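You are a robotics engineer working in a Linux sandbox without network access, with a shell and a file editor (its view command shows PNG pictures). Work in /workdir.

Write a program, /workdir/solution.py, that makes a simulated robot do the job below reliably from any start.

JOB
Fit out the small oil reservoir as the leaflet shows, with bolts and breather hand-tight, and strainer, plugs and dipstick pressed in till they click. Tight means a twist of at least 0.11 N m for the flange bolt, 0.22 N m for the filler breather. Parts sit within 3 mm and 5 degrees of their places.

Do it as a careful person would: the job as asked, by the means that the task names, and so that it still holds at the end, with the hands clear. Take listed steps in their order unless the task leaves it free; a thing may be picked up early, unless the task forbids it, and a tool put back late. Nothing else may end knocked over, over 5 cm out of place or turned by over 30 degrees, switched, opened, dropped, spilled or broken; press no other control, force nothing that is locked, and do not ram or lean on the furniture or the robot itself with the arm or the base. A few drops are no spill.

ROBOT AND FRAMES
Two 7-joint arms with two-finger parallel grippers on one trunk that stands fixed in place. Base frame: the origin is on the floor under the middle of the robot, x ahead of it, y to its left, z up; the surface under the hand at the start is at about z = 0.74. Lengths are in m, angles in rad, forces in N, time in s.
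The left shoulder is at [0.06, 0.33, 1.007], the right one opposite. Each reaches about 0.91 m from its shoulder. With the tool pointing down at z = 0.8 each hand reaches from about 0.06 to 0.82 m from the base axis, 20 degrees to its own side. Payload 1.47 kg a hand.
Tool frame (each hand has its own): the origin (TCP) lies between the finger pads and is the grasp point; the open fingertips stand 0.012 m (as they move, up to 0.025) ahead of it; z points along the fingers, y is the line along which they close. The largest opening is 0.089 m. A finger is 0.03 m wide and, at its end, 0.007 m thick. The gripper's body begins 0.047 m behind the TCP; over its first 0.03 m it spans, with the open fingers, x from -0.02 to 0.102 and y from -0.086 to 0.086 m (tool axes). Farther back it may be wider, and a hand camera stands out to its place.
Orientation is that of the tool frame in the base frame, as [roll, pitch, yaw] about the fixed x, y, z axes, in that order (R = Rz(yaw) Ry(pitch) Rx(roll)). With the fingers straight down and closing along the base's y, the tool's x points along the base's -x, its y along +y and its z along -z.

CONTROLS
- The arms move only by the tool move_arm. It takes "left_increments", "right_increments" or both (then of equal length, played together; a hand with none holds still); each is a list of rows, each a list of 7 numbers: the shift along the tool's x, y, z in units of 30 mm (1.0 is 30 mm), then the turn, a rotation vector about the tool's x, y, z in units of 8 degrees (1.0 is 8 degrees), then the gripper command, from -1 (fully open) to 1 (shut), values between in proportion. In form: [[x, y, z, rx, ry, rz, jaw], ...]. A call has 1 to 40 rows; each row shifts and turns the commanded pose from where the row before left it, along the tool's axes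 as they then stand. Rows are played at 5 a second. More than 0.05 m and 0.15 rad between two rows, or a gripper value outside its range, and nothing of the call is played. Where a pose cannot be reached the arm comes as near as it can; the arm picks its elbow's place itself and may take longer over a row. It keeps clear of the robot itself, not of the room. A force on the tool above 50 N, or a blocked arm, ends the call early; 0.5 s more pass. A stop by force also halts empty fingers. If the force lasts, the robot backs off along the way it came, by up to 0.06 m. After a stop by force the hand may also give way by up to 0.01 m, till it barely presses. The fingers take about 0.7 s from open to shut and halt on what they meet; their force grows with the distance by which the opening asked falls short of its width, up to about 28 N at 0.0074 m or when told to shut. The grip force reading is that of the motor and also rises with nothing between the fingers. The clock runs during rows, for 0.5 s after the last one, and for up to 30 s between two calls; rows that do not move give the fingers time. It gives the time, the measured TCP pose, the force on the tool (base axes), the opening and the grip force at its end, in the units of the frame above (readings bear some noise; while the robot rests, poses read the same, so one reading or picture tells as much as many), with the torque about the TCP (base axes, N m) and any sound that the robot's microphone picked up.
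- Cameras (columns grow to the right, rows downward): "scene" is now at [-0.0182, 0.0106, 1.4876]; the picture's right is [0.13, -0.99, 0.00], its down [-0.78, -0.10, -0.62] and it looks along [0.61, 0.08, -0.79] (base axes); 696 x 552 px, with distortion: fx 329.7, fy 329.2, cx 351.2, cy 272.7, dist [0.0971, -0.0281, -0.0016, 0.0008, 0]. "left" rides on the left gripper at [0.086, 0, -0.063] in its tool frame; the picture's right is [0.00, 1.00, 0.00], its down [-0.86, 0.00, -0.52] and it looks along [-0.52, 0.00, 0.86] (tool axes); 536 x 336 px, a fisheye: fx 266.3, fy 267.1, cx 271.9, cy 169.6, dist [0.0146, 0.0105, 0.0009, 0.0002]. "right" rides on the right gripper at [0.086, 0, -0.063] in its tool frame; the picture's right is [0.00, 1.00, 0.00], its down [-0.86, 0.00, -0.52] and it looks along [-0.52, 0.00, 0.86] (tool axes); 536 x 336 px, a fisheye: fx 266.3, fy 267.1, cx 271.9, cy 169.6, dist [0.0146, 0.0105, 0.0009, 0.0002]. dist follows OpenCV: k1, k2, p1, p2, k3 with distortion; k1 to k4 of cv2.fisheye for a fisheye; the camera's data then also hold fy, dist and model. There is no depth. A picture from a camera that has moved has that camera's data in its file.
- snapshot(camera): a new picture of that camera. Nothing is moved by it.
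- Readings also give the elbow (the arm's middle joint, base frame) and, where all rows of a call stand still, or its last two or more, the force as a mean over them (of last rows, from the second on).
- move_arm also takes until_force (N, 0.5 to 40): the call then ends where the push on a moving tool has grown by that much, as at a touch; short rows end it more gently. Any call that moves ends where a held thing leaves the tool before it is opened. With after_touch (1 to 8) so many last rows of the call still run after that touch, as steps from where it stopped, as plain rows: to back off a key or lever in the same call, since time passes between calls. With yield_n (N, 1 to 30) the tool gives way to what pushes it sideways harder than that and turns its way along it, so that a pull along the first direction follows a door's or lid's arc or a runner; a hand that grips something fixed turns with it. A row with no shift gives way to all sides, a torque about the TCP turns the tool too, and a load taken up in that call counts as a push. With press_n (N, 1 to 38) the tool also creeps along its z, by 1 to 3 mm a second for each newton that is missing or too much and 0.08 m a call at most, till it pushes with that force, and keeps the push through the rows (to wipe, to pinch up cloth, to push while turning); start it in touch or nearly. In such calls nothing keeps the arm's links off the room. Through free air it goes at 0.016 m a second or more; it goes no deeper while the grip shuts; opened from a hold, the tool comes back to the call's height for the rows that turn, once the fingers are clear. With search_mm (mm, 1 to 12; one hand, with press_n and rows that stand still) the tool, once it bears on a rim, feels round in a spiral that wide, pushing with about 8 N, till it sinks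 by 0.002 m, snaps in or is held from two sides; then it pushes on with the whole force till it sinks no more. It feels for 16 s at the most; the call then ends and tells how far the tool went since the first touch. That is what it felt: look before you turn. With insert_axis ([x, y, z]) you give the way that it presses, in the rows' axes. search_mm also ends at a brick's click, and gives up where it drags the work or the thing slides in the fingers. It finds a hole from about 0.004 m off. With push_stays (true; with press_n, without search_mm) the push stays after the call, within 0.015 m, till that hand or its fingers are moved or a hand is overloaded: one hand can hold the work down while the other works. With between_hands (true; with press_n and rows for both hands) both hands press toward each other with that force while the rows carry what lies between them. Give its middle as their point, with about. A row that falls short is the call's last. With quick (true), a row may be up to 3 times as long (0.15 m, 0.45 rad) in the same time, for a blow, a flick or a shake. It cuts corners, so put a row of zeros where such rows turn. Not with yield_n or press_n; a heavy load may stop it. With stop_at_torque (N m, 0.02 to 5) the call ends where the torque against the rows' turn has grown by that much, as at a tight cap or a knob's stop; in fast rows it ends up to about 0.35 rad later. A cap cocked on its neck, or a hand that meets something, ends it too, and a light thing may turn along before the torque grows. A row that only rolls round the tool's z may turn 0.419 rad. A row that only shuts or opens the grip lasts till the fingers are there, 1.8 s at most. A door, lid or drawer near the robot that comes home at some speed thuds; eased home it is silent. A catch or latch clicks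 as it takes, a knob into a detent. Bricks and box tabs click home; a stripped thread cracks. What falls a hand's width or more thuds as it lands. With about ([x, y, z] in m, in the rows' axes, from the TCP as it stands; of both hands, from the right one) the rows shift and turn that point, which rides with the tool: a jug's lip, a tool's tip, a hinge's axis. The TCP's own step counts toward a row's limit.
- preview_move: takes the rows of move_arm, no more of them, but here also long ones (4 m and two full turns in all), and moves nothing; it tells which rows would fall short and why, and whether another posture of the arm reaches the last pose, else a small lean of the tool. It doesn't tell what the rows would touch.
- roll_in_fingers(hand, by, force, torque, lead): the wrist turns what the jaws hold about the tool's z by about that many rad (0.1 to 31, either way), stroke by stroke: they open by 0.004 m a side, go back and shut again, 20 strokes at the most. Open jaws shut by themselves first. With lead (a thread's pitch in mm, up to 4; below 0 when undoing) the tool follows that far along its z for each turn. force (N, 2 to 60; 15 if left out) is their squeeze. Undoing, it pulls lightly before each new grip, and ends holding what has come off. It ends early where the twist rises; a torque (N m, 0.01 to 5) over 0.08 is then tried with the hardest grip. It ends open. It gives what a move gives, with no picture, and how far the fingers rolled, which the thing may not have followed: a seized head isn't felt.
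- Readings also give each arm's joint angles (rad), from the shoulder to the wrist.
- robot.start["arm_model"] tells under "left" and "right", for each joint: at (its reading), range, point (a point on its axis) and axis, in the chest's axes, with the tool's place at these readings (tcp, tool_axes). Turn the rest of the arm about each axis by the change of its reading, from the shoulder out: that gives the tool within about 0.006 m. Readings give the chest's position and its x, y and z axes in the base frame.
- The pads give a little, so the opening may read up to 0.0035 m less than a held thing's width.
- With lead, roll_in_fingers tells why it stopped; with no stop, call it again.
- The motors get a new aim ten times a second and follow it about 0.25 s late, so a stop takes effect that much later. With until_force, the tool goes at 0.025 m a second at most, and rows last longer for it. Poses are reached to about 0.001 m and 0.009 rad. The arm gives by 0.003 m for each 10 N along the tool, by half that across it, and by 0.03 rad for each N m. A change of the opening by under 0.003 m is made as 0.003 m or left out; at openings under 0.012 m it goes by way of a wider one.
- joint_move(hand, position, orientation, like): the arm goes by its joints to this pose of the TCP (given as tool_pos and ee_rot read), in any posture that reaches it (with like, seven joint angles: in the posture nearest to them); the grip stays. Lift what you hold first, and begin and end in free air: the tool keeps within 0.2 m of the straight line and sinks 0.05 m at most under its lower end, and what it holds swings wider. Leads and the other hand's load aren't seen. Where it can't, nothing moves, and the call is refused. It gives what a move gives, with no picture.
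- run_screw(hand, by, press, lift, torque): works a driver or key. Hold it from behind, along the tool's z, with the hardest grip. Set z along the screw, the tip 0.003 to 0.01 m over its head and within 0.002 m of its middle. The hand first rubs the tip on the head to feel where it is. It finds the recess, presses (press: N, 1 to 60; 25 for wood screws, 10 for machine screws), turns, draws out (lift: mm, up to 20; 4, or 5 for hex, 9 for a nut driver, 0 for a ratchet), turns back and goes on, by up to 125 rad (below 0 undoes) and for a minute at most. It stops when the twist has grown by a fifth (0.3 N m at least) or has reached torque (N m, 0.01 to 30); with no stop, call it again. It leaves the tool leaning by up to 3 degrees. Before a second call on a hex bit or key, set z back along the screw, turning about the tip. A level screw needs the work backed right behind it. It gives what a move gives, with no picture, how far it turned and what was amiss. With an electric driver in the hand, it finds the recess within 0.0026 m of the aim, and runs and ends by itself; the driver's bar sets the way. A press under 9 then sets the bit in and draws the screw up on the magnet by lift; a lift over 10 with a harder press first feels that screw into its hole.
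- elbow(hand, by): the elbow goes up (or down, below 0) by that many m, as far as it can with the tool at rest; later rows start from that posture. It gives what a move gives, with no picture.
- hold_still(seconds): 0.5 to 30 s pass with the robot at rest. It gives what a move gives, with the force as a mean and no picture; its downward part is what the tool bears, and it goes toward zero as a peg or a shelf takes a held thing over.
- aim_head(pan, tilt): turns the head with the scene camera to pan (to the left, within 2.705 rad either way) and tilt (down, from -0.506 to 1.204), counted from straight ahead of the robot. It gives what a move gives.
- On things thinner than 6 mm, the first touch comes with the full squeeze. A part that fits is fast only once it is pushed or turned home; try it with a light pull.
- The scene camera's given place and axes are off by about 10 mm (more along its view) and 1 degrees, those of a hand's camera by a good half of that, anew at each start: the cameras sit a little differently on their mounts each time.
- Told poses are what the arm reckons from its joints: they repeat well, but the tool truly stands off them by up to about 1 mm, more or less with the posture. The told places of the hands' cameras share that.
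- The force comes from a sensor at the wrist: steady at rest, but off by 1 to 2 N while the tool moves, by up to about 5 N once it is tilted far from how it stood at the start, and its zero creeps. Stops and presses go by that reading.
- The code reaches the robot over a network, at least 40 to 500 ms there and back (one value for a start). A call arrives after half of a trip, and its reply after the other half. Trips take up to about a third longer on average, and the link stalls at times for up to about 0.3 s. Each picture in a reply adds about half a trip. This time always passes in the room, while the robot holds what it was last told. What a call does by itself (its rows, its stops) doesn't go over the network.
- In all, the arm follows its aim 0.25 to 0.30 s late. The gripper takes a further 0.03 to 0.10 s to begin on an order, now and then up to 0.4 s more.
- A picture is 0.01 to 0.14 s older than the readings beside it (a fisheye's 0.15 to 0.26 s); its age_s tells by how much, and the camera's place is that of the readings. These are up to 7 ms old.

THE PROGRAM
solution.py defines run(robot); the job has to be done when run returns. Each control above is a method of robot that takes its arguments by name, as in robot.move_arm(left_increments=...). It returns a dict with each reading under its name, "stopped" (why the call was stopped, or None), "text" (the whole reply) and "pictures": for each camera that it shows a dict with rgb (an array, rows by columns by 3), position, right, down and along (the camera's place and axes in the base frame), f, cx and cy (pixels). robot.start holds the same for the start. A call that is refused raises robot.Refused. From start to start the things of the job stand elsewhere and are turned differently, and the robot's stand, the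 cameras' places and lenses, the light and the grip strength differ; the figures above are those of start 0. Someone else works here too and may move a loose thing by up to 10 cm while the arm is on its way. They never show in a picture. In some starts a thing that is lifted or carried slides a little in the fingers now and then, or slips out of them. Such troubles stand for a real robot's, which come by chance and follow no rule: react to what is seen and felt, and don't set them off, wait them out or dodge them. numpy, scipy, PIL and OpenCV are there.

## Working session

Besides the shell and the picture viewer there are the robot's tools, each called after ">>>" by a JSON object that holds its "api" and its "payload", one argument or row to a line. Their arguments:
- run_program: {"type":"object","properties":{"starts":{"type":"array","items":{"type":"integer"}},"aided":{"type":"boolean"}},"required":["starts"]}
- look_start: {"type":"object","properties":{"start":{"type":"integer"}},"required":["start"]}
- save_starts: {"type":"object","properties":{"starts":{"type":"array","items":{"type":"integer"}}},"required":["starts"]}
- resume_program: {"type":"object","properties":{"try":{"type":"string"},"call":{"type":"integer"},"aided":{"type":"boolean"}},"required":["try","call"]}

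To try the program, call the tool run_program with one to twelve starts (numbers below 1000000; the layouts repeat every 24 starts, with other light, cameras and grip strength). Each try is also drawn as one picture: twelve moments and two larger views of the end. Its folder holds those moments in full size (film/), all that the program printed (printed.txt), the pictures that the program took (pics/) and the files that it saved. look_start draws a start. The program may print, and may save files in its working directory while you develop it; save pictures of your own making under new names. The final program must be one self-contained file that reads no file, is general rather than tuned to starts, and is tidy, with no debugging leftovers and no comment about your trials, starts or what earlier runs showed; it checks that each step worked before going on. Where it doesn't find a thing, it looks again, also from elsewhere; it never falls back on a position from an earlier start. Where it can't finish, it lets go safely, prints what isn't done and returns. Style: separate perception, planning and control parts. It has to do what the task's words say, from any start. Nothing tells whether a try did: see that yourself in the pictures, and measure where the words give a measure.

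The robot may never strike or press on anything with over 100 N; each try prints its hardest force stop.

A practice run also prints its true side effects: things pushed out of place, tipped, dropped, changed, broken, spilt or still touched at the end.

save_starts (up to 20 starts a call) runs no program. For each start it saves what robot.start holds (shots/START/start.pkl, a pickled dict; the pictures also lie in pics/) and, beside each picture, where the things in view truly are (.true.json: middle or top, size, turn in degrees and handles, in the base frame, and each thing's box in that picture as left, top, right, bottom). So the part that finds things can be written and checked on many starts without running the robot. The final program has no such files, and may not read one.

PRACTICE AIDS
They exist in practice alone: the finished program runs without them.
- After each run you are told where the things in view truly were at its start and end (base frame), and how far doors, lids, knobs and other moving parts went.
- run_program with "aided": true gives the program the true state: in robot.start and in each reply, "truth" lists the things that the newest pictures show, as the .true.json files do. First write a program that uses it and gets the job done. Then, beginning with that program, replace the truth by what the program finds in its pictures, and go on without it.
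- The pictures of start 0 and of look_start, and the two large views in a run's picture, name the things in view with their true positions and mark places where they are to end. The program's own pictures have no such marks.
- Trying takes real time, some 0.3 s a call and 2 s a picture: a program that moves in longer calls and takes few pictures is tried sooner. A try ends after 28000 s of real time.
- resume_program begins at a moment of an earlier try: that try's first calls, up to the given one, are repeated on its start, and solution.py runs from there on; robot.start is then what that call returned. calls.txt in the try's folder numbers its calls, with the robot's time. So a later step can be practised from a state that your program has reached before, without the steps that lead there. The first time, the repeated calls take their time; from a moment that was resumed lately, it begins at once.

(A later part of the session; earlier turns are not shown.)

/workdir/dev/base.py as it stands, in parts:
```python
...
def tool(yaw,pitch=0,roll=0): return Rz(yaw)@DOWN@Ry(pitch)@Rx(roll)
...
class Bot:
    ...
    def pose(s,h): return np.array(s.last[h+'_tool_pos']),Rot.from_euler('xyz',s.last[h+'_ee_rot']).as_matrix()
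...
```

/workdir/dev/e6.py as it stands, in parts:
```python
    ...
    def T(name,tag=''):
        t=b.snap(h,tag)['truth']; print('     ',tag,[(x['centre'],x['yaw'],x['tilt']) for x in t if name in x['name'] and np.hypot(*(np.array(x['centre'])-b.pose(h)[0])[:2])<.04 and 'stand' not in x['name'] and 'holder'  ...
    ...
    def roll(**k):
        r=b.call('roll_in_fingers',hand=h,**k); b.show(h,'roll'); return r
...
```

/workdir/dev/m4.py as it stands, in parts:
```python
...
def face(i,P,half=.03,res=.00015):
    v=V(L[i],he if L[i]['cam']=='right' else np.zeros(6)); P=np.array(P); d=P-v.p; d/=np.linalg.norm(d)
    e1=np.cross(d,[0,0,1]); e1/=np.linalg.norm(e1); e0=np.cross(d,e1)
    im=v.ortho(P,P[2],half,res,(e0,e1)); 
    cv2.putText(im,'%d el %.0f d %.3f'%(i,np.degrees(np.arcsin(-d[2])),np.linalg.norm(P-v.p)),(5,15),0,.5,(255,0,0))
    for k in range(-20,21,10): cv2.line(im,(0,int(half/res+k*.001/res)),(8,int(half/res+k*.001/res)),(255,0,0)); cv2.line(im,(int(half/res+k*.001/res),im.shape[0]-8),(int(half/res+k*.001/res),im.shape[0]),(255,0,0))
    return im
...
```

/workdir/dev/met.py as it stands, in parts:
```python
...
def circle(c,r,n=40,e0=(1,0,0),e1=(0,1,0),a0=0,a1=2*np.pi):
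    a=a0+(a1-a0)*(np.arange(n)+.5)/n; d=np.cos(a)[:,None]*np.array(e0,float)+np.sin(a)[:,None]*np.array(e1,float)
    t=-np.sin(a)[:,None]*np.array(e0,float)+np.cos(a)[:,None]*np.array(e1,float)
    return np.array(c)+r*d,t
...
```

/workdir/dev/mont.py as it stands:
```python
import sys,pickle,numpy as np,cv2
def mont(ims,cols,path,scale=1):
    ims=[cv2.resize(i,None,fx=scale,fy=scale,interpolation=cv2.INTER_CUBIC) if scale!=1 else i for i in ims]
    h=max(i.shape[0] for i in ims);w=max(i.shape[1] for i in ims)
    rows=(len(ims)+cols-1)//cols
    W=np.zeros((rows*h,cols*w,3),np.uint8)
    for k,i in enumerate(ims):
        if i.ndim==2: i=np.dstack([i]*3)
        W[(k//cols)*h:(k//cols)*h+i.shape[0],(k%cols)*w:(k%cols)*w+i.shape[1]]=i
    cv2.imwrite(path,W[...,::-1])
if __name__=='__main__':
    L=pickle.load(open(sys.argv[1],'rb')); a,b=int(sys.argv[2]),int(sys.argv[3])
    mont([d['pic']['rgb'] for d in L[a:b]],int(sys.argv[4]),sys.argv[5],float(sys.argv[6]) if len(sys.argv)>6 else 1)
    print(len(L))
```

```bash
cd /workdir; python3 - <<'E'
import pickle,numpy as np
for s in range(24):
    st=pickle.load(open(f'/workdir/shots/{s}/start.pkl','rb'))
    print(s,st['left_tool_pos'],st['left_joint angles'][6],st['right_tool_pos'],st['right_joint angles'][6],st['chest position'],st['head pan, tilt'])
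print(st['arm_model']['right'].keys(), st['arm_model'].keys(), st.keys())
print(st['arm_model']['right'])
E
cat dev/m3.py | head -40
```

```text
0 [0.4561, 0.4393, 1.1076] 2.621 [0.4627, 0.0073, 1.0782] -2.423 [-0.0, 0.0, 1.0072] [0.126, 0.908]
1 [0.3639, 0.1441, 1.0844] -2.456 [0.3599, -0.1541, 1.1371] -2.412 [0.0001, 0.0, 1.0069] [-0.089, 0.925]
2 [0.4009, 0.2309, 1.0708] -2.356 [0.3796, -0.0948, 1.1204] -2.47 [-0.0, 0.0, 1.0071] [0.017, 1.0]
3 [0.4492, 0.111, 1.0521] -2.621 [0.3884, -0.2519, 1.0506] -2.421 [0.0001, 0.0, 1.0071] [-0.11, 0.717]
4 [0.4205, 0.1942, 1.0815] -2.604 [0.4368, -0.1525, 1.0557] -2.463 [0.0001, 0.0001, 1.007] [-0.026, 0.897]
5 [0.3825, 0.0841, 1.1133] -2.489 [0.4071, -0.2199, 1.098] -2.435 [-0.0001, 0.0001, 1.007] [-0.045, 0.913]
6 [0.3867, 0.3683, 1.1073] 2.574 [0.4628, -0.0013, 1.0817] -2.435 [0.0001, -0.0002, 1.0069] [0.232, 0.92]
7 [0.3851, 0.2561, 1.1376] -2.443 [0.3816, -0.0904, 1.1099] -2.471 [-0.0, 0.0001, 1.0069] [0.113, 0.937]
8 [0.4118, 0.211, 1.0526] -2.372 [0.3688, -0.1313, 1.1337] -2.445 [0.0, 0.0002, 1.0071] [-0.103, 0.941]
9 [0.3508, 0.3023, 1.1126] -2.761 [0.3913, 0.0044, 1.1256] -2.349 [0.0, 0.0002, 1.007] [0.211, 1.124]
10 [0.4444, 0.2676, 1.047] -2.634 [0.4278, -0.1763, 1.047] -2.423 [0.0001, -0.0002, 1.0069] [0.103, 0.92]
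11 [0.4141, 0.207, 1.0491] -2.712 [0.3501, -0.175, 1.0987] -2.41 [0.0001, -0.0, 1.007] [-0.002, 0.866]
12 [0.3991, 0.2341, 1.0679] -2.356 [0.3819, -0.0875, 1.089] -2.461 [0.0, 0.0001, 1.0071] [-0.005, 0.953]
13 [0.3528, 0.1696, 1.1196] -2.491 [0.4237, -0.1856, 1.059] -2.424 [-0.0001, 0.0, 1.0068] [-0.065, 0.901]
14 [0.3514, 0.173, 1.1433] -2.402 [0.3514, -0.1732, 1.1141] -2.407 [0.0001, 0.0003, 1.007] [0.024, 1.014]
15 [0.3547, 0.1664, 1.1438] -2.405 [0.3487, -0.1782, 1.1362] -2.407 [-0.0001, 0.0, 1.0069] [-0.175, 0.932]
16 [0.3603, 0.1532, 1.141] -2.41 [0.3751, -0.5774, 1.0785] 2.436 [0.0, 0.0, 1.0071] [0.086, 0.749]
17 [0.4518, 0.0989, 1.0438] -2.615 [0.4042, -0.2251, 1.0573] -2.421 [0.0001, -0.0, 1.007] [-0.11, 0.864]
18 [0.4205, 0.1932, 1.082] -2.606 [0.4293, -0.1753, 1.0757] -2.449 [-0.0, -0.0001, 1.0068] [-0.105, 0.979]
19 [0.3403, 0.1937, 1.1348] -2.41 [0.3792, -0.0973, 1.1128] -2.471 [-0.0, -0.0, 1.0073] [-0.098, 1.011]
20 [0.3988, 0.2348, 1.0891] -2.358 [0.3675, -0.1354, 1.1518] -2.452 [-0.0002, -0.0, 1.007] [0.003, 0.969]
21 [0.374, 0.2726, 1.1137] -2.449 [0.4542, -0.0883, 1.0479] -2.597 [-0.0, 0.0, 1.007] [0.072, 0.923]
22 [0.3632, 0.1475, 1.1263] -2.4 [0.3442, -0.1866, 1.1415] -2.412 [-0.0, -0.0, 1.0069] [-0.284, 1.023]
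23 [0.3792, 0.0994, 1.1494] -2.506 [0.3263, -0.629, 1.1184] 2.332 [0.0, 0.0002, 1.0068] [-0.091, 0.757]
dict_keys(['at', 'range', 'point', 'axis', 'slides', 'tcp', 'tool_axes']) dict_keys(['left', 'right']) dict_keys(['stopped', 'text', 'clock', 'left_tool_pos', 'left_ee_rot', 'left_wrist_force', 'left_torque', 'left_finger_gap', 'left_finger_force', 'left_joint angles', 'left_elbow', 'right_tool_pos', 'right_ee_rot', 'right_wrist_force', 'right_torque', 'right_finger_gap', 'right_finger_force', 'right_joint angles', 'right_elbow', 'chest position', 'chest axes', 'head pan, tilt', 'pictures', 'arm_model'])
{'at': [-0.67562, -0.2508, -0.14067, 1.86471, -0.0356, 1.52699, 2.33124], 'range': [[-3.05433, 3.05433], [-2.02458, 2.05949], [-3.05433, 3.05433], [-0.05236, 3.15905], [-3.05433, 3.05433], [-1.65806, 3.10669], [-3.05433, 3.05433]], 'point': [[0.06, -0.33, 0.0], [0.06, -0.33, 0.0], [0.0033, -0.2845, 0.2838], [0.038, -0.3218, 0.2967], [0.2743, -0.5741, 0.3585], [0.2743, -0.5741, 0.3585], [0.3265, -0.6291, 0.2614]], 'axis': [[0.0, 0.0, 1.0], [0.6254, 0.7803, 0.0], [-0.1936, 0.1552, 0.9687], [0.7252, 0.6876, 0.0348], [0.6885, -0.7238, -0.0455], [0.7245, 0.6892, -0.0008], [-0.0018, 0.0007, -1.0]], 'slides': [False, False, False, False, False, False, False], 'tcp': [0.3262, -0.629, 0.1116], 'tool_axes': [[-1.0, 0.0, 0.0018], [0.0, 1.0, 0.0007], [-0.0018, 0.0007, -1.0]]}
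from met import *
L=pickle.load(open('/workdir/runs/005_start2/log.pkl','rb'))
vs=[V(d) for d in L[:9]]
def model(p):
    o=np.array([.4702,-.0093,0]); C=[]
    z=.876
    C.append((*circle([0,0,z],p['ro'],80),0))
    for a in(-1,1):
        for b in(-1,1): C.append((*circle([a*p['hx'],b*p['hy'],z],p['rh'],20),0))
        C.append((*seg([a*.066,-.055,z],[a*.066,.055,z]),0)); C.append((*seg([-.06,a*p['fy'],z],[.06,a*p['fy'],z]),0))
        C.append((*circle([a*p['dx'],0,p['dz']],p['dr'],10),0))
    for n in 'rbs':
        for k in 'io': C.append((*circle([p[n+'x'],p[n+'y'],p[n+'z']],p[n+'r'+k],24),0))
    for n in 'rb': C.append((*circle([p[n+'x'],p[n+'y'],p['cz']],p[n+'c'],30),0))
    C.append((*circle([0,0,p['pz']],p['pr'],16),0))
    C.append((*circle([0,0,p['qz']],p['qr'],24),0))
    return [(P+o,T,pol) for P,T,pol in C]
x0={'ro': 0.042, 'hx': 0.051, 'hy': 0.047, 'rh': 0.0051,'fy': 0.062, 'dx': 0.055, 'dz': 0.8899, 'dr': 0.0019, 'rx': -0.044, 'ry': -0.104, 'rz': 0.8833, 'rri': 0.0071, 'rro': 0.0117, 'bx': 0.044, 'by': -0.104, 'bz': 0.8834, 'bri': 0.0097, 'bro': 0.0142, 'sx': -0.0001, 'sy': 0.104, 'sz': 0.8866, 'sri': 0.0079, 'sro': 0.0104, 'cz': 0.871, 'rc': 0.0178, 'bc': 0.0202, 'pz': 0.8095, 'pr': 0.006, 'qz': 0.7934, 'qr': 0.0149}
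names=list(x0)
for freek in (0,1):
  x=np.r_[np.tile([-0.0025,0.0024,0.0022,0.0036,-0.0131,0.0013],9),0,0,0,list(x0.values())]
  def un(x):
    for i,v in enumerate(vs): v.set(np.r_[x[6*i:6*i+6],x[54:57]*freek*np.array([1,1000,1000])])
    return model(dict(zip(names,x[57:])))
  for rng in (3,2,1.5,1.5):
    C=un(x); P=np.vstack([c[0] for c in C]);T=np.vstack([c[1] for c in C]); E=[find_edges(v,P,T,rng) for v in vs]
    def res(x):
        P=np.vstack([c[0] for c in un(x)])
        return np.concatenate([((v.proj(P)-uv)*n).sum(1)[ok] for v,(uv,n,ok) in zip(vs,E)]+[x[54:57]])
    r=least_squares(res,x,loss='cauchy',f_scale=.3,x_scale=1e-3,max_nfev=12); x=r.x
  print('med',np.median(np.abs(r.fun)),x[54:57]); print({k:round(float(v),4) for k,v in zip(names,x[57:])})
  print(x[:54].reshape(9,6))
  un(x)
  # hand-eye + tank shift from the free poses
  def res2(y):
    out=[]
    for v in vs:
        out+= [v.p0+v.R0@y[:3]-(v.p+y[6:9]), .1*Rot.from_matrix(v.R.T@v.R0@Rot.from_rotvec(y[3:6]).as_matrix()).as_rotvec()]
    return np.concatenate(out)
  r=least_squares(res2,np.zeros(9)); print(r.x); print(r.fun.reshape(9,6)*1000)
```

```bash
cd /workdir; python3 - <<'E'
import sys; sys.path.insert(0,'dev')
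from met import *
L=pickle.load(open('runs/005_start2/log.pkl','rb'))
M=pickle.load(open('runs/010_start2/log.pkl','rb'))
print([(i,d['tag']) for i,d in enumerate(M)])
mont([L[i]['pic']['rgb'] for i in(0,2,4)]+[M[i]['pic']['rgb'] for i in(1,2,4,22,23,25,27,28,31)],3,'tmp/a.png',1)
E
```

```text
[(0, 'pre'), (1, 'held'), (2, 'over'), (3, 'down'), (4, 'done'), (5, 'pre'), (6, 'held'), (7, 'over'), (8, 'down'), (9, 'done'), (10, 'pre'), (11, 'held'), (12, 'over'), (13, 'down'), (14, 'done'), (15, 'pre'), (16, 'held'), (17, 'over'), (18, 'down'), (19, 'let go'), (20, 'done'), (21, 'pre'), (22, 'held'), (23, 'over'), (24, 'down'), (25, 'done'), (26, 'pre'), (27, 'held'), (28, 'over'), (29, 'down'), (30, ''), (31, 'done'), (32, 'pre'), (33, 'held'), (34, 'over'), (35, 'down'), (36, 'done'), (37, 'pre'), (38, 'held'), (39, 'over'), (40, 'down'), (41, 'done'), (42, 'pre'), (43, 'held'), (44, 'over'), (45, 'down'), (46, 'done')]
```

View /workdir/tmp/a.png

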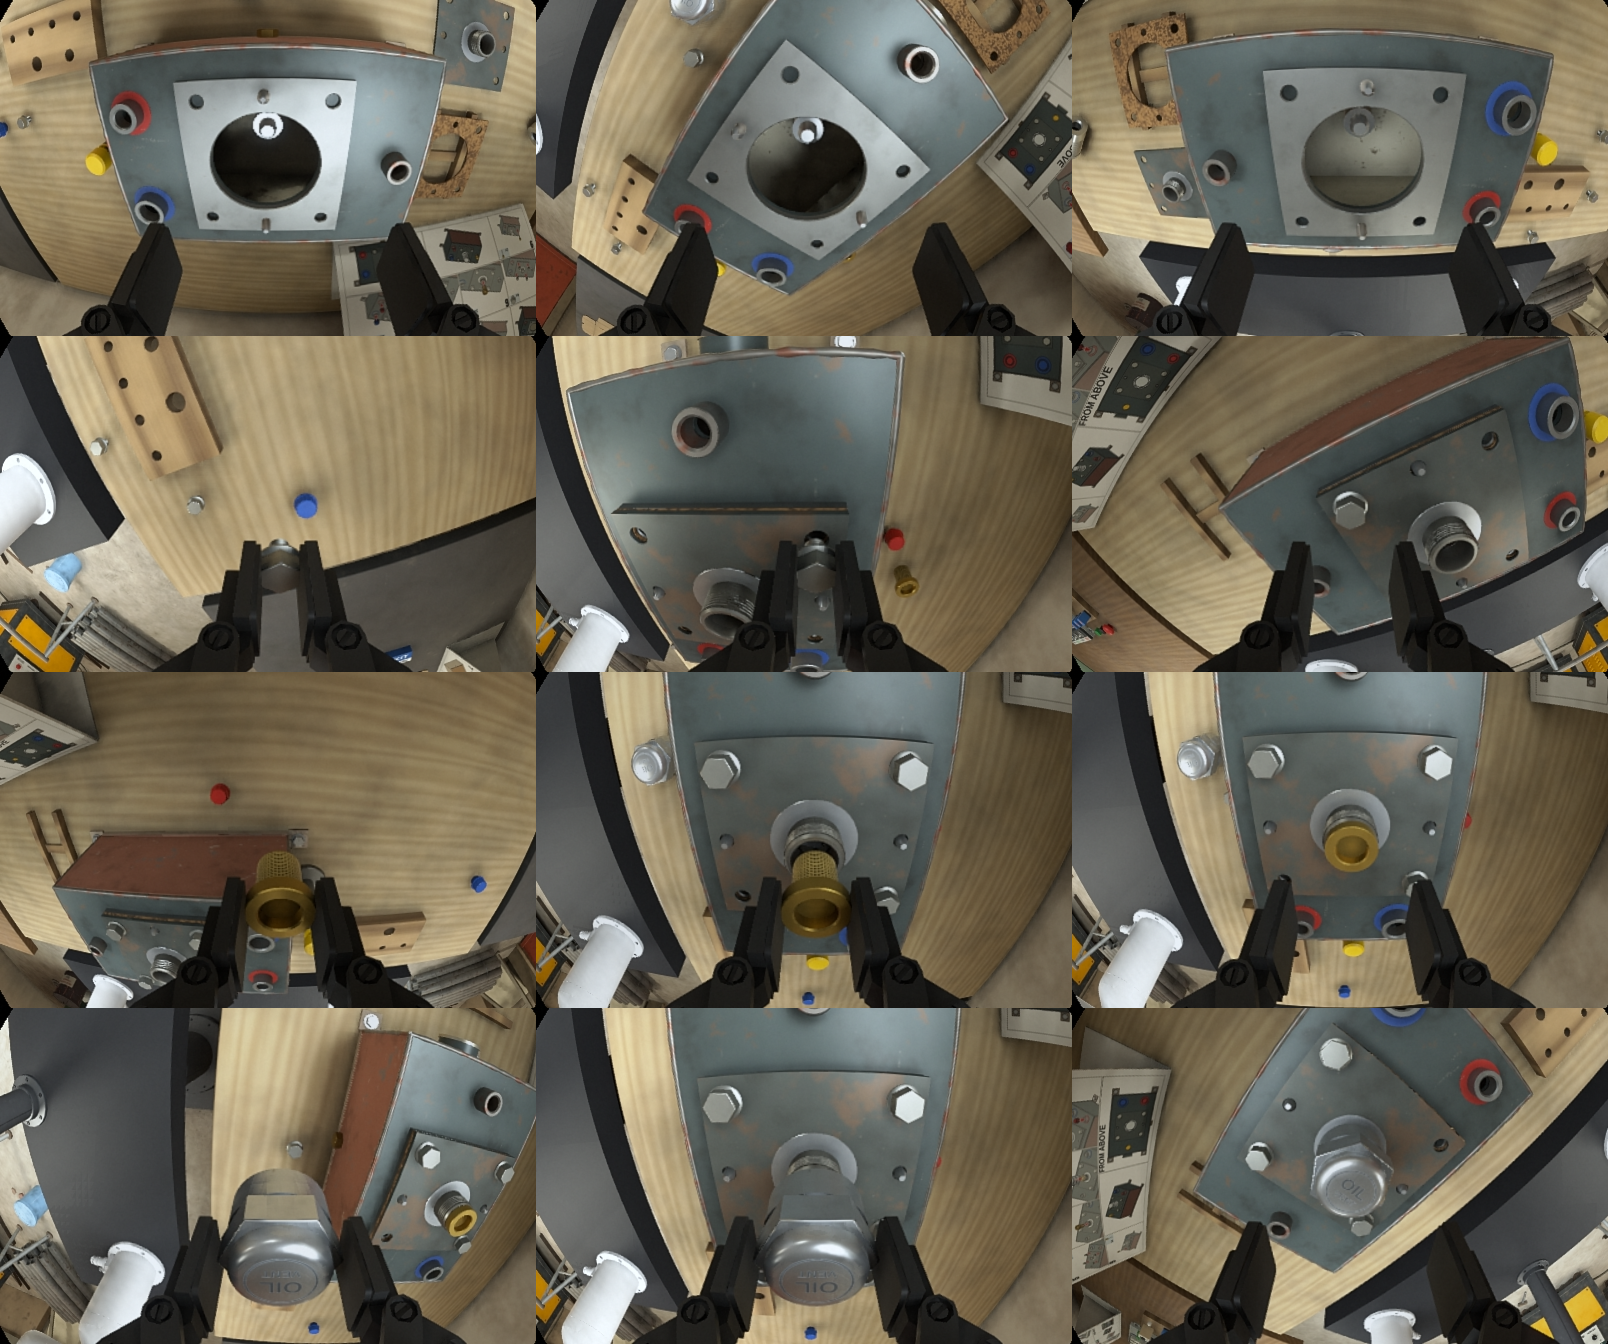

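```bash
mkdir -p /workdir/src; cd /workdir; cat > src/a_geometry.py <<'E'
"""Fit out the oil reservoir: strainer, gasket, cover, bolts, screen, breather, plugs, dipstick.

The file has five parts: geometry, the known shapes, perception, planning, control, and then
the job that ties them together. Lengths are in m and angles in rad.
"""
from dataclasses import dataclass, field, replace
from functools import lru_cache

import cv2
import numpy as np
from scipy import ndimage
from scipy.optimize import least_squares
from scipy.spatial.transform import Rotation

MM = 0.001
DEG = np.pi / 180
UP = np.array([0.0, 0.0, 1.0])


class Trouble(Exception):
    """A step did not go as planned; whoever catches this looks again and retries."""


# ======================================================================================
# Geometry
# ======================================================================================

def unit(v):
    return v / np.maximum(np.linalg.norm(v, axis=-1, keepdims=True), 1e-12)


def wrap(angle, period=2 * np.pi):
    return (angle + period / 2) % period - period / 2


def bearing(v):
    return np.arctan2(v[..., 1], v[..., 0])


def level(angle):
    """The level unit vector with this bearing."""
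    return np.stack([np.cos(angle), np.sin(angle), np.zeros_like(angle)], -1)


def turn(rotvec):
    return Rotation.from_rotvec(rotvec).as_matrix()


def rotvec_of(matrix):
    return Rotation.from_matrix(matrix).as_rotvec()


def about_z(angle):
    return turn(np.multiply.outer(angle, UP))


def grid(*axes):
    """All combinations of the given values, one to a row."""
    return np.stack(np.meshgrid(*axes, indexing="ij"), -1).reshape(-1, len(axes))


def span(low, high, step):
    """Evenly spaced values from low to high, at most step apart."""
    return np.linspace(low, high, int(np.ceil((high - low) / step - 1e-9)) + 1)


@dataclass(frozen=True, eq=False)
class Frame:
    """A rigid placement: where the origin is and how the axes (columns) point."""
    at: np.ndarray
    axes: np.ndarray = field(default_factory=lambda: np.eye(3))

    def out(self, points):
        return points @ self.axes.T + self.at

    def into(self, points):
        return (points - self.at) @ self.axes

    def __matmul__(self, other):
        return Frame(self.out(other.at), self.axes @ other.axes)

    def inverse(self):
        return Frame(-self.at @ self.axes, self.axes.T)

    def moved(self, shift, rotvec=(0, 0, 0)):
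        return Frame(self.at + shift, turn(rotvec) @ self.axes)

    @property
    def axis(self):
        return self.axes[:, 2]

    @property
    def tilt(self):
        return np.arccos(np.clip(self.axes[2, 2], -1, 1))

    @property
    def yaw(self):
        return bearing(self.axes[:, 0])


# A tool pose is [x, y, z, heading, lean]. The jaws always close along a level line. The heading
# is the bearing of the camera's side of the hand; with a lean above 0 the fingers point that way.

def tool_axes(poses):
    poses = np.asarray(poses)
    ahead, lean = level(poses[..., 3]), poses[..., 4, None]
    x = ahead * np.cos(lean) + UP * np.sin(lean)
    z = ahead * np.sin(lean) - UP * np.cos(lean)
    return np.stack([x, np.cross(z, x), z], -1)


def tool_frame(pose):
    return Frame(np.array(pose[:3], float), tool_axes(pose))


def pose_of(frame):
    heading = bearing(frame.axes[:, 1]) + np.pi / 2
    return np.r_[frame.at, wrap(heading), np.arctan2(frame.axis @ level(heading), -frame.axis[2])]


def poses_holding(local, targets, headings, leans):
    """Tool poses that put the points `local` (tool axes) at `targets`."""
    poses = np.zeros((len(headings), 5))
    poses[:, 3], poses[:, 4] = headings, leans
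    poses[:, :3] = targets - (tool_axes(poses) @ np.asarray(local)[..., None])[..., 0]
    return poses


def raised(poses, height):
    return poses + np.multiply.outer(height, [0, 0, 1, 0, 0])


class Solid:
    """A convex body between two level outlines; a round one has no upright edges."""

    def __init__(self, bottom, top, round_=False):
        self.bottom, self.top, self.round = bottom, top, round_
        self.corners = np.vstack([bottom, top])
        sides = unit(np.cross(np.roll(bottom, -1, 0) - bottom, top - bottom))
        self.normals = np.vstack([sides, UP, -UP])
        self.offsets = np.r_[(sides * bottom).sum(1), top[0, 2], -bottom[0, 2]]

    def hides(self, points, eye):
        """Which points this body hides from the eye."""
        closing = unit(eye - points) @ self.normals.T
        with np.errstate(divide="ignore", invalid="ignore"):
            meets = (self.offsets - points @ self.normals.T) / closing
        enters = np.where(closing < 0, meets, 0).max(1).clip(0)
        leaves = np.where(closing >= 0, meets, np.inf).min(1)
        return leaves - enters > 0.5 * MM

    def edges(self):
        """Its edges as (starts, ends) of straight pieces."""
        rims = [(rim, np.roll(rim, -1, 0)) for rim in (self.bottom, self.top)]
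        return rims if self.round else rims + [(self.bottom, self.top)]

    def flanks(self, eye):
        """The two lines at which a round body's side turns away from the eye."""
        low, high = self.bottom.mean(0), self.top.mean(0)
        r_low, r_high = np.linalg.norm(self.bottom[0] - low), np.linalg.norm(self.top[0] - high)
        r_eye = r_low + (r_high - r_low) * (eye[2] - low[2]) / (high[2] - low[2])
        cosine = r_eye / max(np.linalg.norm((eye - low)[:2]), 1e-9)
        if abs(cosine) >= 1:
            return np.zeros((0, 3)), np.zeros((0, 3))
        outward = level(bearing(eye - low) + np.arccos(cosine) * np.array([-1, 1]))
        return low + r_low * outward, high + r_high * outward


def ring(radius, z, x=0, y=0, count=None):
    """A level outline; all arguments in mm."""
    count = count or int(np.clip(radius * 3, 20, 60))
    return (level(np.arange(count) * 2 * np.pi / count) * radius + [x, y, z]) * MM


def drum(radius, z0, z1, x=0, y=0, top_radius=None):
    bottom = ring(radius, z0, x, y)
    return Solid(bottom, ring(top_radius or radius, z1, x, y, len(bottom)), round_=True)


def hexagon(across_flats, z0, z1):
    """A hexagonal prism with two of its flats facing along y."""
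    return Solid(*(ring(across_flats / np.sqrt(3), z, count=6) for z in (z0, z1)))


def block(x0, x1, y0, y1, z0, z1):
    return Solid(*(np.array([[x0, y0, z], [x1, y0, z], [x1, y1, z], [x0, y1, z]]) * MM for z in (z0, z1)))


def sample_lines(starts, ends, step):
    """Points along straight pieces, with each point's direction and the length it stands for."""
    lengths = np.linalg.norm(ends - starts, axis=1)
    counts = np.maximum(1, np.round(lengths / step)).astype(int)
    line = np.repeat(np.arange(len(starts)), counts)
    along = (np.arange(len(line)) - np.repeat(np.cumsum(counts) - counts, counts) + 0.5) / counts[line]
    return (starts[line] + along[:, None] * (ends - starts)[line], unit(ends - starts)[line],
            (lengths / counts)[line])


class Shape:
    """Solids, with further outlines (holes, rings) on their faces. z is the axis, upward as fitted."""

    def __init__(self, solids, marks=(), drawn=None, step=2 * MM):
        self.solids, self.step = solids, step
        self.drawn = solids if drawn is None else drawn
        lines = [edge for solid in self.drawn for edge in solid.edges()]
        lines += [(mark, np.roll(mark, -1, 0)) for mark in marks]
        self.samples = sample_lines(*(np.vstack(ends) for ends in zip(*lines)), step)
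        self.corners = np.vstack([solid.corners for solid in solids])
        self.radius = np.linalg.norm(self.corners, axis=1).max()

    def hides(self, points, eye):
        return np.any([solid.hides(points, eye) for solid in self.solids], 0)

    def outline(self, eye):
        """Points, directions and lengths of the edges that show from the eye (own axes)."""
        samples = self.samples
        flanks = [solid.flanks(eye) for solid in self.drawn if solid.round]
        if flanks:
            extra = sample_lines(*(np.vstack(ends) for ends in zip(*flanks)), self.step)
            samples = [np.concatenate(pair) for pair in zip(samples, extra)]
        shown = ~self.hides(samples[0], eye)
        return [values[shown] for values in samples]

E
cat > src/b_shapes.py <<'E'

# ======================================================================================
# The known shapes (mm)
# ======================================================================================

BOLT_HOLES = [(50.8, 46.8), (-50.8, -46.8), (50.8, -46.8), (-50.8, 46.8)]    # crosswise
DOWELS = [(55, 0), (-55, 0)]
BLUE_PORT, RED_PORT, DIPSTICK_PORT = (43.8, -103.8), (-43.8, -103.8), (0, 103.7)
BENCH_BELOW_FLANGE = 136 * MM

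# The reservoir's origin is the middle of its flange's face.
FLANGE = block(-66, 66, -62, 62, -5, 0)
PORTS = [drum(14.2, -5, 7.3, *BLUE_PORT), drum(11.8, -5, 7.3, *RED_PORT), drum(10.5, -5, 10.4, *DIPSTICK_PORT)]
TANK = Shape(
    [FLANGE, *PORTS, block(-87, 87, -135, 135, -136, -5), *(drum(3, 0, 13.4, *at) for at in DOWELS),
     block(-104, 104, -152, 152, -136, -124), block(-98, -87, -12, 12, -136, -105),
     block(-26, 26, 135, 148, -100, -35)],
    drawn=[],
    marks=[FLANGE.top, ring(42, 0), *(ring(5.1, 0, *at) for at in BOLT_HOLES), *(port.top for port in PORTS),
           ring(9.7, 7.3, *BLUE_PORT), ring(7.2, 7.3, *RED_PORT), ring(7.9, 10.4, *DIPSTICK_PORT),
           ring(20.3, -4.9, *BLUE_PORT), ring(17.9, -4.9, *RED_PORT)], step=3 * MM)

# The gripper, in its tool frame.
OPENING = 88.7 * MM
CAMERA_AT = np.array([0.086, 0.0, -0.063])
CAMERA_DIP = 31.2 * DEG


def fingertip(gap):
    """How far the fingertips stand ahead of the TCP at this opening."""
    return np.sqrt(0.055 ** 2 - (gap / 2 - 0.0089) ** 2) - 0.02984


@lru_cache(maxsize=None)
def finger_solids(gap_mm):
    """The fingers and their linkage, as the hand's camera sees them."""
    inner, tip, outer = gap_mm / 2, fingertip(gap_mm * MM) / MM, 51 + 0.4 * gap_mm
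    pieces = [(15, inner, inner + 7.5, tip - 10, tip), (15, inner, inner + 13, tip - 32, tip - 10),
              (17, inner, inner + 24, tip - 48, tip - 32), (19, inner, outer, -110, tip - 48)]
    return [block(-x, x, *sorted((side * y0, side * y1)), z0, z1)
            for x, y0, y1, z0, z1 in pieces for side in (-1, 1)]


def skin(solids, step):
    """Points all over the faces of these blocks."""
    points = []
    for solid in solids:
        low, high = solid.corners.min(0), solid.corners.max(0)
        cloud = grid(*(span(a, b, step) for a, b in zip(low, high)))
        points.append(cloud[(np.isclose(cloud, low) | np.isclose(cloud, high)).any(1)])
    return np.vstack(points)


HAND_BODY = skin([block(-30, 30, -52, 52, -80, -47), block(-38, 38, -52, 52, -150, -80),
                  block(-58, -38, -17, 17, -120, -78), block(30, 111, -16, 16, -110, -45),
                  block(-50, 50, -50, 50, -300, -150)], 16 * MM)


@lru_cache(maxsize=None)
def hand_cloud(gap_mm):
    fingers = finger_solids(gap_mm)
    return np.vstack([skin(fingers[:4], 7.5 * MM), skin(fingers[4:], 14 * MM), HAND_BODY])

E
cat > src/c_perception.py <<'E'

# ======================================================================================
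# Perception
# ======================================================================================

class View:
    """One picture, with the camera's place and the things that stand in the camera's way."""
    BINS = 8

    def __init__(self, picture, tool=None, gap=OPENING, mount=None):
        self.rgb, self.lens, self.tool, self.gap = picture["rgb"], picture, tool, gap
        axes = np.c_[picture["right"], picture["down"], picture["along"]]
        self.told = Frame(np.array(picture["position"], float), Rotation.from_matrix(axes).as_matrix())
        self.camera = self.told
        if mount is not None:
            self.mount(mount)
        self.size = np.array(self.rgb.shape[1::-1])
        self.image = cv2.GaussianBlur(np.log(self.rgb.astype(np.float32) + 24), (0, 0), 0.6)
        self._edges = None

    def mount(self, error):
        """Correct the camera's told place by a shift and a turn in its own axes."""
        self.camera = self.told @ Frame(error[:3], turn(error[3:]))

    def project(self, points):
        x, y, z = np.moveaxis(self.camera.into(points), -1, 0)
        k = self.lens["dist"]
        if len(k) == 4:
            off_axis = np.hypot(x, y) + 1e-12
            angle = np.arctan2(off_axis, z)
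            scale = angle * np.polyval([*k[::-1], 1], angle ** 2) / off_axis
            u, v = x * scale, y * scale
        else:
            x, y = np.clip([x, y] / np.maximum(z, 1e-3), -1.6, 1.6)
            r2 = x * x + y * y
            scale = 1 + r2 * (k[0] + r2 * (k[1] + r2 * k[4]))
            u = x * scale + 2 * k[2] * x * y + k[3] * (r2 + 2 * x * x)
            v = y * scale + 2 * k[3] * x * y + k[2] * (r2 + 2 * y * y)
        return np.stack([self.lens["f"] * u + self.lens["cx"], self.lens["fy"] * v + self.lens["cy"]], -1)

    def in_picture(self, pixels, border=4):
        centred = np.abs(pixels - (self.size - 1) / 2)
        return (centred < self.size / 2 - border).all(-1) & (centred.sum(-1) < self.size.sum() / 2 - 45)

    def behind_fingers(self, points):
        if self.tool is None:
            return np.zeros(len(points), bool)
        local, eye = self.tool.into(points), self.tool.into(self.camera.at)
        return np.any([solid.hides(local, eye) for solid in finger_solids(round(self.gap / MM))], 0)

    def sample(self, image, pixels):
        pixels = pixels.astype(np.float32)
        return cv2.remap(image, pixels[..., 0], pixels[..., 1], cv2.INTER_LINEAR, borderMode=cv2.BORDER_REPLICATE)

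    @property
    def edges(self):
        """For each of BINS directions, how clear an edge across it is at each pixel (0 to 1)."""
        if self._edges is None:
            gx, gy = (cv2.Sobel(self.image, -1, *order, scale=1 / 8) for order in ((1, 0), (0, 1)))
            slopes = [np.sqrt(((np.cos(a) * gx + np.sin(a) * gy) ** 2).mean(2), dtype=np.float32)
                      for a in np.arange(self.BINS) * np.pi / self.BINS]
            clear = [np.maximum(slope - 0.9 * slopes[i - self.BINS // 2] - 0.008, 0) for i, slope in enumerate(slopes)]
            self._edges = np.array([cv2.GaussianBlur(c / (c + 0.025), (0, 0), 0.7) for c in clear])
        return self._edges


@dataclass
class Trace:
    """A shape's outline as it should show in one view."""
    points: np.ndarray      # base frame
    pixels: np.ndarray
    normals: np.ndarray     # in the picture, across the edge
    lengths: np.ndarray     # pixels of edge that each point stands for
    slopes: np.ndarray      # pixels for each metre of shift, (n, 2, 3)


def trace(view, shape, frame, screens=()):
    """Project the outline; `screens` are (shape, frame) pairs that may hide parts of it."""
    points, directions, lengths = shape.outline(frame.into(view.camera.at))
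    points, directions = frame.out(points), directions @ frame.axes.T
    pixels = view.project(points)
    shown = view.in_picture(pixels) & ~view.behind_fingers(points)
    for screen, place in screens:
        shown &= ~screen.hides(place.into(points), place.into(view.camera.at))
    points, directions, lengths, pixels = points[shown], directions[shown], lengths[shown], pixels[shown]
    slopes = (view.project(points[:, None] + 1e-5 * np.eye(3)) - pixels[:, None]).transpose(0, 2, 1) / 1e-5
    along = (slopes @ directions[..., None])[..., 0]
    return Trace(points, pixels, unit(along[:, ::-1] * [1, -1]), lengths * np.linalg.norm(along, axis=1), slopes)


def edge_support(view, outline, shifts=np.zeros((1, 3))):
    """For each shift of the shape, the pixels of its outline that lie on a clear edge."""
    moved = outline.pixels[..., None] + outline.slopes @ shifts.T
    u, v = (np.clip(moved[:, i] + 0.5, 0, view.size[i] - 1).astype(np.int32) for i in (0, 1))
    bins = np.round(bearing(outline.normals) * view.BINS / np.pi).astype(int) % view.BINS
    return outline.lengths @ view.edges[bins[:, None], v, u]


def edge_offsets(view, outline, reach):
    """How far the picture's edge lies from each outline point, and how much to trust that."""
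    steps = np.arange(-reach - 1, reach + 1.01, 0.5)
    across = outline.pixels[:, None] + steps[:, None] * outline.normals[:, None]
    along = (outline.normals[:, ::-1] * [1, -1])[:, None]
    profile = sum(view.sample(view.image, across + k * along) for k in (-1, 0, 1)) / 3
    slope = np.sqrt(((profile[:, 2:] - profile[:, :-2]) ** 2).mean(2))
    before, here, after, steps = slope[:, :-2], slope[:, 1:-1], slope[:, 2:], steps[2:-2]
    merit = np.where((here >= before) & (here >= after), here / (here + 0.05), 0)
    pick = (merit / (1 + 0.5 * (steps / reach) ** 2)).argmax(1)
    before, here, after, merit = (a[np.arange(len(pick)), pick] for a in (before, here, after, merit))
    offsets = steps[pick] + 0.25 * (before - after) / np.minimum(before - 2 * here + after, -1e-6)
    return offsets, np.where(here > 0.015, merit, 0) * np.minimum(outline.lengths, 3)


def fit(views, shape, frame, freedoms, screens=(), reaches=(3, 2.5, 2, 1.5, 1.5)):
    """Move the shape onto the pictures' edges.

    Each row of `freedoms` is a shift and a turn (base axes) that it is about as likely to be off by.
    """
    total = np.zeros(len(freedoms))
    for reach in reaches:
        rows, offsets, weights = [], [], []
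        for view in views:
            outline = trace(view, shape, frame, screens)
            if len(outline.points) > 5:
                pull = (outline.normals[:, None] @ outline.slopes)[:, 0]
                rows.append(np.c_[pull, np.cross(outline.points - frame.at, pull)] @ freedoms.T)
                found = edge_offsets(view, outline, reach)
                offsets.append(found[0])
                weights.append(found[1])
        if not rows:
            break
        rows, offsets, weights = np.vstack(rows), np.concatenate(offsets), np.concatenate(weights)
        step = np.zeros(len(freedoms))
        for _ in range(4):
            trust = 0.3 * weights / (1 + ((offsets - rows @ step) / (0.4 * reach)) ** 2)
            step = np.linalg.solve((rows.T * trust) @ rows + np.eye(len(step)), rows.T @ (trust * offsets) - total)
        total += step
        frame = frame.moved(*np.split(step @ freedoms, 2))
    return frame


def find_tank(view, bench):
    """The reservoir's rough place in the scene picture: a bright flange round a dark opening."""
    step = 2 * MM
    x, y = np.meshgrid(span(-0.08, 0.08, step), span(-0.13, 0.13, step), indexing="ij")
    pattern = np.where((np.abs(x) < 0.066) & (np.abs(y) < 0.062), 1.0, 0.3) * (np.hypot(x, y) > 0.042)
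    xs, ys = span(0.2, 0.95, step), span(-0.5, 0.5, step)
    plane = grid(xs, ys, [bench + BENCH_BELOW_FLANGE]).reshape(len(xs), len(ys), 3)
    blue = view.sample(view.rgb[..., 2].astype(np.float32), view.project(plane))
    match = cv2.matchTemplate(blue, pattern.astype(np.float32), cv2.TM_CCOEFF_NORMED)
    i, j = np.unravel_index(np.argmax(match), match.shape)
    return Frame(plane[i + len(x) // 2, j + x.shape[1] // 2]), match[i, j]


def tank_in_view(view, guess):
    """The reservoir's place as this one view alone shows it, and the share of its edges found."""
    frame = guess
    for reach, step, yaws in ((0.03, 1.5 * MM, span(-8, 8, 2)), (0.006, 1 * MM, span(-1, 1, 1))):
        shifts = grid(span(-reach, reach, step), span(-reach, reach, step), [0])
        tries = [frame.moved(0, UP * yaw * DEG) for yaw in yaws]
        scores = np.array([edge_support(view, trace(view, TANK, place), shifts) for place in tries])
        i, j = np.unravel_index(scores.argmax(), scores.shape)
        frame = tries[i].moved(shifts[j])
    frame = fit([view], TANK, frame, np.diag([0.01] * 3 + [0.03] * 3), reaches=(5, 4, 3, 2, 1.5, 1.5))
    outline = trace(view, TANK, frame)
    return frame, edge_support(view, outline)[0] / max(outline.lengths.sum(), 1)


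def calibrate(views, sightings, guess, height_doubt):
    """The camera's mounting error and the reservoir's place that best explain all sightings."""
    points = TANK.samples[0][::8]
    seen = [view.project(frame.out(points)) for view, frame in zip(views, sightings)]
    doubts = np.array([0.005] * 3 + [0.012] * 3 + [0.05, 0.05, height_doubt, 0.2])

    def misfit(x):
        tank = Frame(guess.at + x[6:9], about_z(x[9]))
        for view in views:
            view.mount(x[:6])
        errors = [(view.project(tank.out(points)) - pixels).ravel() for view, pixels in zip(views, seen)]
        return np.r_[np.concatenate(errors) * 0.4, x / doubts]

    best = least_squares(misfit, np.zeros(10), x_scale=1e-3)
    error = np.sqrt(np.mean(misfit(best.x)[:-10] ** 2)) / 0.4
    return best.x[:6], Frame(guess.at + best.x[6:9], about_z(best.x[9])), error

E
cat > dev/lib.py <<'E'
import sys,glob,pickle,time,json
sys.path.insert(0,'/workdir/dev')
from mont import mont
for _f in sorted(glob.glob('/workdir/src/*.py')): exec(compile(open(_f).read(),_f,'exec'))
np.set_printoptions(precision=4,suppress=True,linewidth=200)
def mkview(d,mount=None):
    h=d['cam']
    if h=='scene': return View(d['pic'])
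    st=d['state']; v=View(d['pic'],Frame(np.array(st[h+'_tool_pos']),Rotation.from_euler('xyz',st[h+'_ee_rot']).as_matrix()),st[h+'_finger_gap'],mount); v.d=d; return v
def draw(v,items,scale=3,box=None,centre=None):
    im=cv2.resize(v.rgb,None,fx=scale,fy=scale,interpolation=cv2.INTER_CUBIC); allp=[]
    for shape,frame in items:
        for u in trace(v,shape,frame).pixels: cv2.circle(im,tuple(np.round(((u+.5)*scale-.5)*16).astype(int)),12,(0,255,0),-1,cv2.LINE_AA,4)
    if box is not None:
        c=v.project(items[0][1].at if centre is None else centre)*scale; im=cv2.getRectSubPix(im,(int(box*scale),int(box*scale)),tuple(map(float,c)))
    return im
E
cat > dev/t1.py <<'E'
from lib import *
L=pickle.load(open('/workdir/runs/005_start2/log.pkl','rb'))
vs=[mkview(d) for d in L[:9]]
t=time.time(); g=Frame(np.array([.485,-.0,.876])); S=[tank_in_view(v,g) for v in vs]; print(time.time()-t)
for f,s in S: print(f.at,rotvec_of(f.axes),s)
for idx in (range(9),(0,2,4),(1,3,5,7)):
  for hd in (.005,.0003):
    for v in vs: v.camera=v.told
    t=time.time(); m,T,e=calibrate([vs[i] for i in idx],[S[i][0] for i in idx],g,hd); print(m,T.at,T.yaw,e,time.time()-t)
for s in range(24):
    st=pickle.load(open(f'/workdir/shots/{s}/start.pkl','rb')); f,sc=find_tank(View(st['pictures']['scene']),.74); print(s,f.at[:2],'%.2f'%sc,end='; ')
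E
cd dev; python3 t1.py
```

```text
1.7241456508636475
[ 0.4675 -0.0043  0.8783] [ 0.0086 -0.01    0.0037] 0.8111598914511873
[ 0.4686 -0.0046  0.879 ] [ 0.0098 -0.0117 -0.0011] 0.8014401758382856
[ 0.4719 -0.0042  0.8777] [ 0.0043 -0.0163  0.0044] 0.7671634985169653
[ 0.4754 -0.0074  0.8781] [-0.0018 -0.0094  0.0047] 0.7566158529225988
[ 0.4732 -0.0141  0.8778] [-0.0095  0.0039  0.0066] 0.7372037310830075
[ 0.4682 -0.0147  0.8779] [0.0011 0.0099 0.0045] 0.7710134630015067
[ 0.4719 -0.0141  0.8795] [-0.0111  0.0034 -0.    ] 0.7892708851973758
[ 0.4748 -0.0077  0.8792] [-0.0041 -0.0118 -0.0008] 0.7924915035257706
[ 0.4677 -0.0049  0.8787] [ 0.011  -0.0113  0.0013] 0.8116349854602036
[-0.003   0.0027  0.0027  0.0054 -0.0098  0.0004] [ 0.4702 -0.0094  0.8765] -0.0010059332458596806 0.22163133844800556 0.06477189064025879
[-0.0031  0.0027  0.0029  0.0056 -0.0097  0.0003] [ 0.4702 -0.0094  0.8762] -0.0009586519740010003 0.22742186265551514 0.03464221954345703
[-0.0029  0.003   0.0023  0.0053 -0.0098 -0.0017] [ 0.4703 -0.0093  0.8769] 0.0011123064763448448 0.2439936150023925 0.015333890914916992
[-0.0029  0.0025  0.0031  0.0054 -0.0099 -0.0017] [ 0.4703 -0.0093  0.876 ] 0.001085075627470408 0.24475600920562743 0.014827489852905273
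[-0.0033  0.0023  0.0026  0.0037 -0.0081 -0.0014] [ 0.4702 -0.0094  0.8764] 0.0010591325276333042 0.1453929519256452 0.018837451934814453
[-0.0034  0.0023  0.0029  0.0039 -0.0077 -0.0023] [ 0.4701 -0.0094  0.8761] 0.0019617796040276125 0.1574454693720887 0.020769357681274414
0 [0.646 0.11 ] 0.73; 1 [ 0.584 -0.046] 0.73; 2 [ 0.484 -0.01 ] 0.76; 3 [0.618 0.002] 0.68; 4 [0.622 0.   ] 0.79; 5 [ 0.63  -0.056] 0.77; 6 [0.566 0.182] 0.77; 7 [0.638 0.04 ] 0.71; 8 [0.562 0.   ] 0.75; 9 [0.528 0.124] 0.79; 10 [0.616 0.044] 0.79; 11 [ 0.648 -0.002] 0.75; 12 [0.562 0.04 ] 0.73; 13 [0.608 0.006] 0.73; 14 [ 0.466 -0.006] 0.78; 15 [ 0.566 -0.106] 0.70; 16 [0.618 0.054] 0.74; 17 [ 0.676 -0.052] 0.71; 18 [ 0.462 -0.008] 0.74; 19 [ 0.472 -0.012] 0.76; 20 [0.51  0.044] 0.76; 21 [0.638 0.046] 0.72; 22 [ 0.48 -0.12] 0.78; 23 [ 0.65  -0.044] 0.78; 
```

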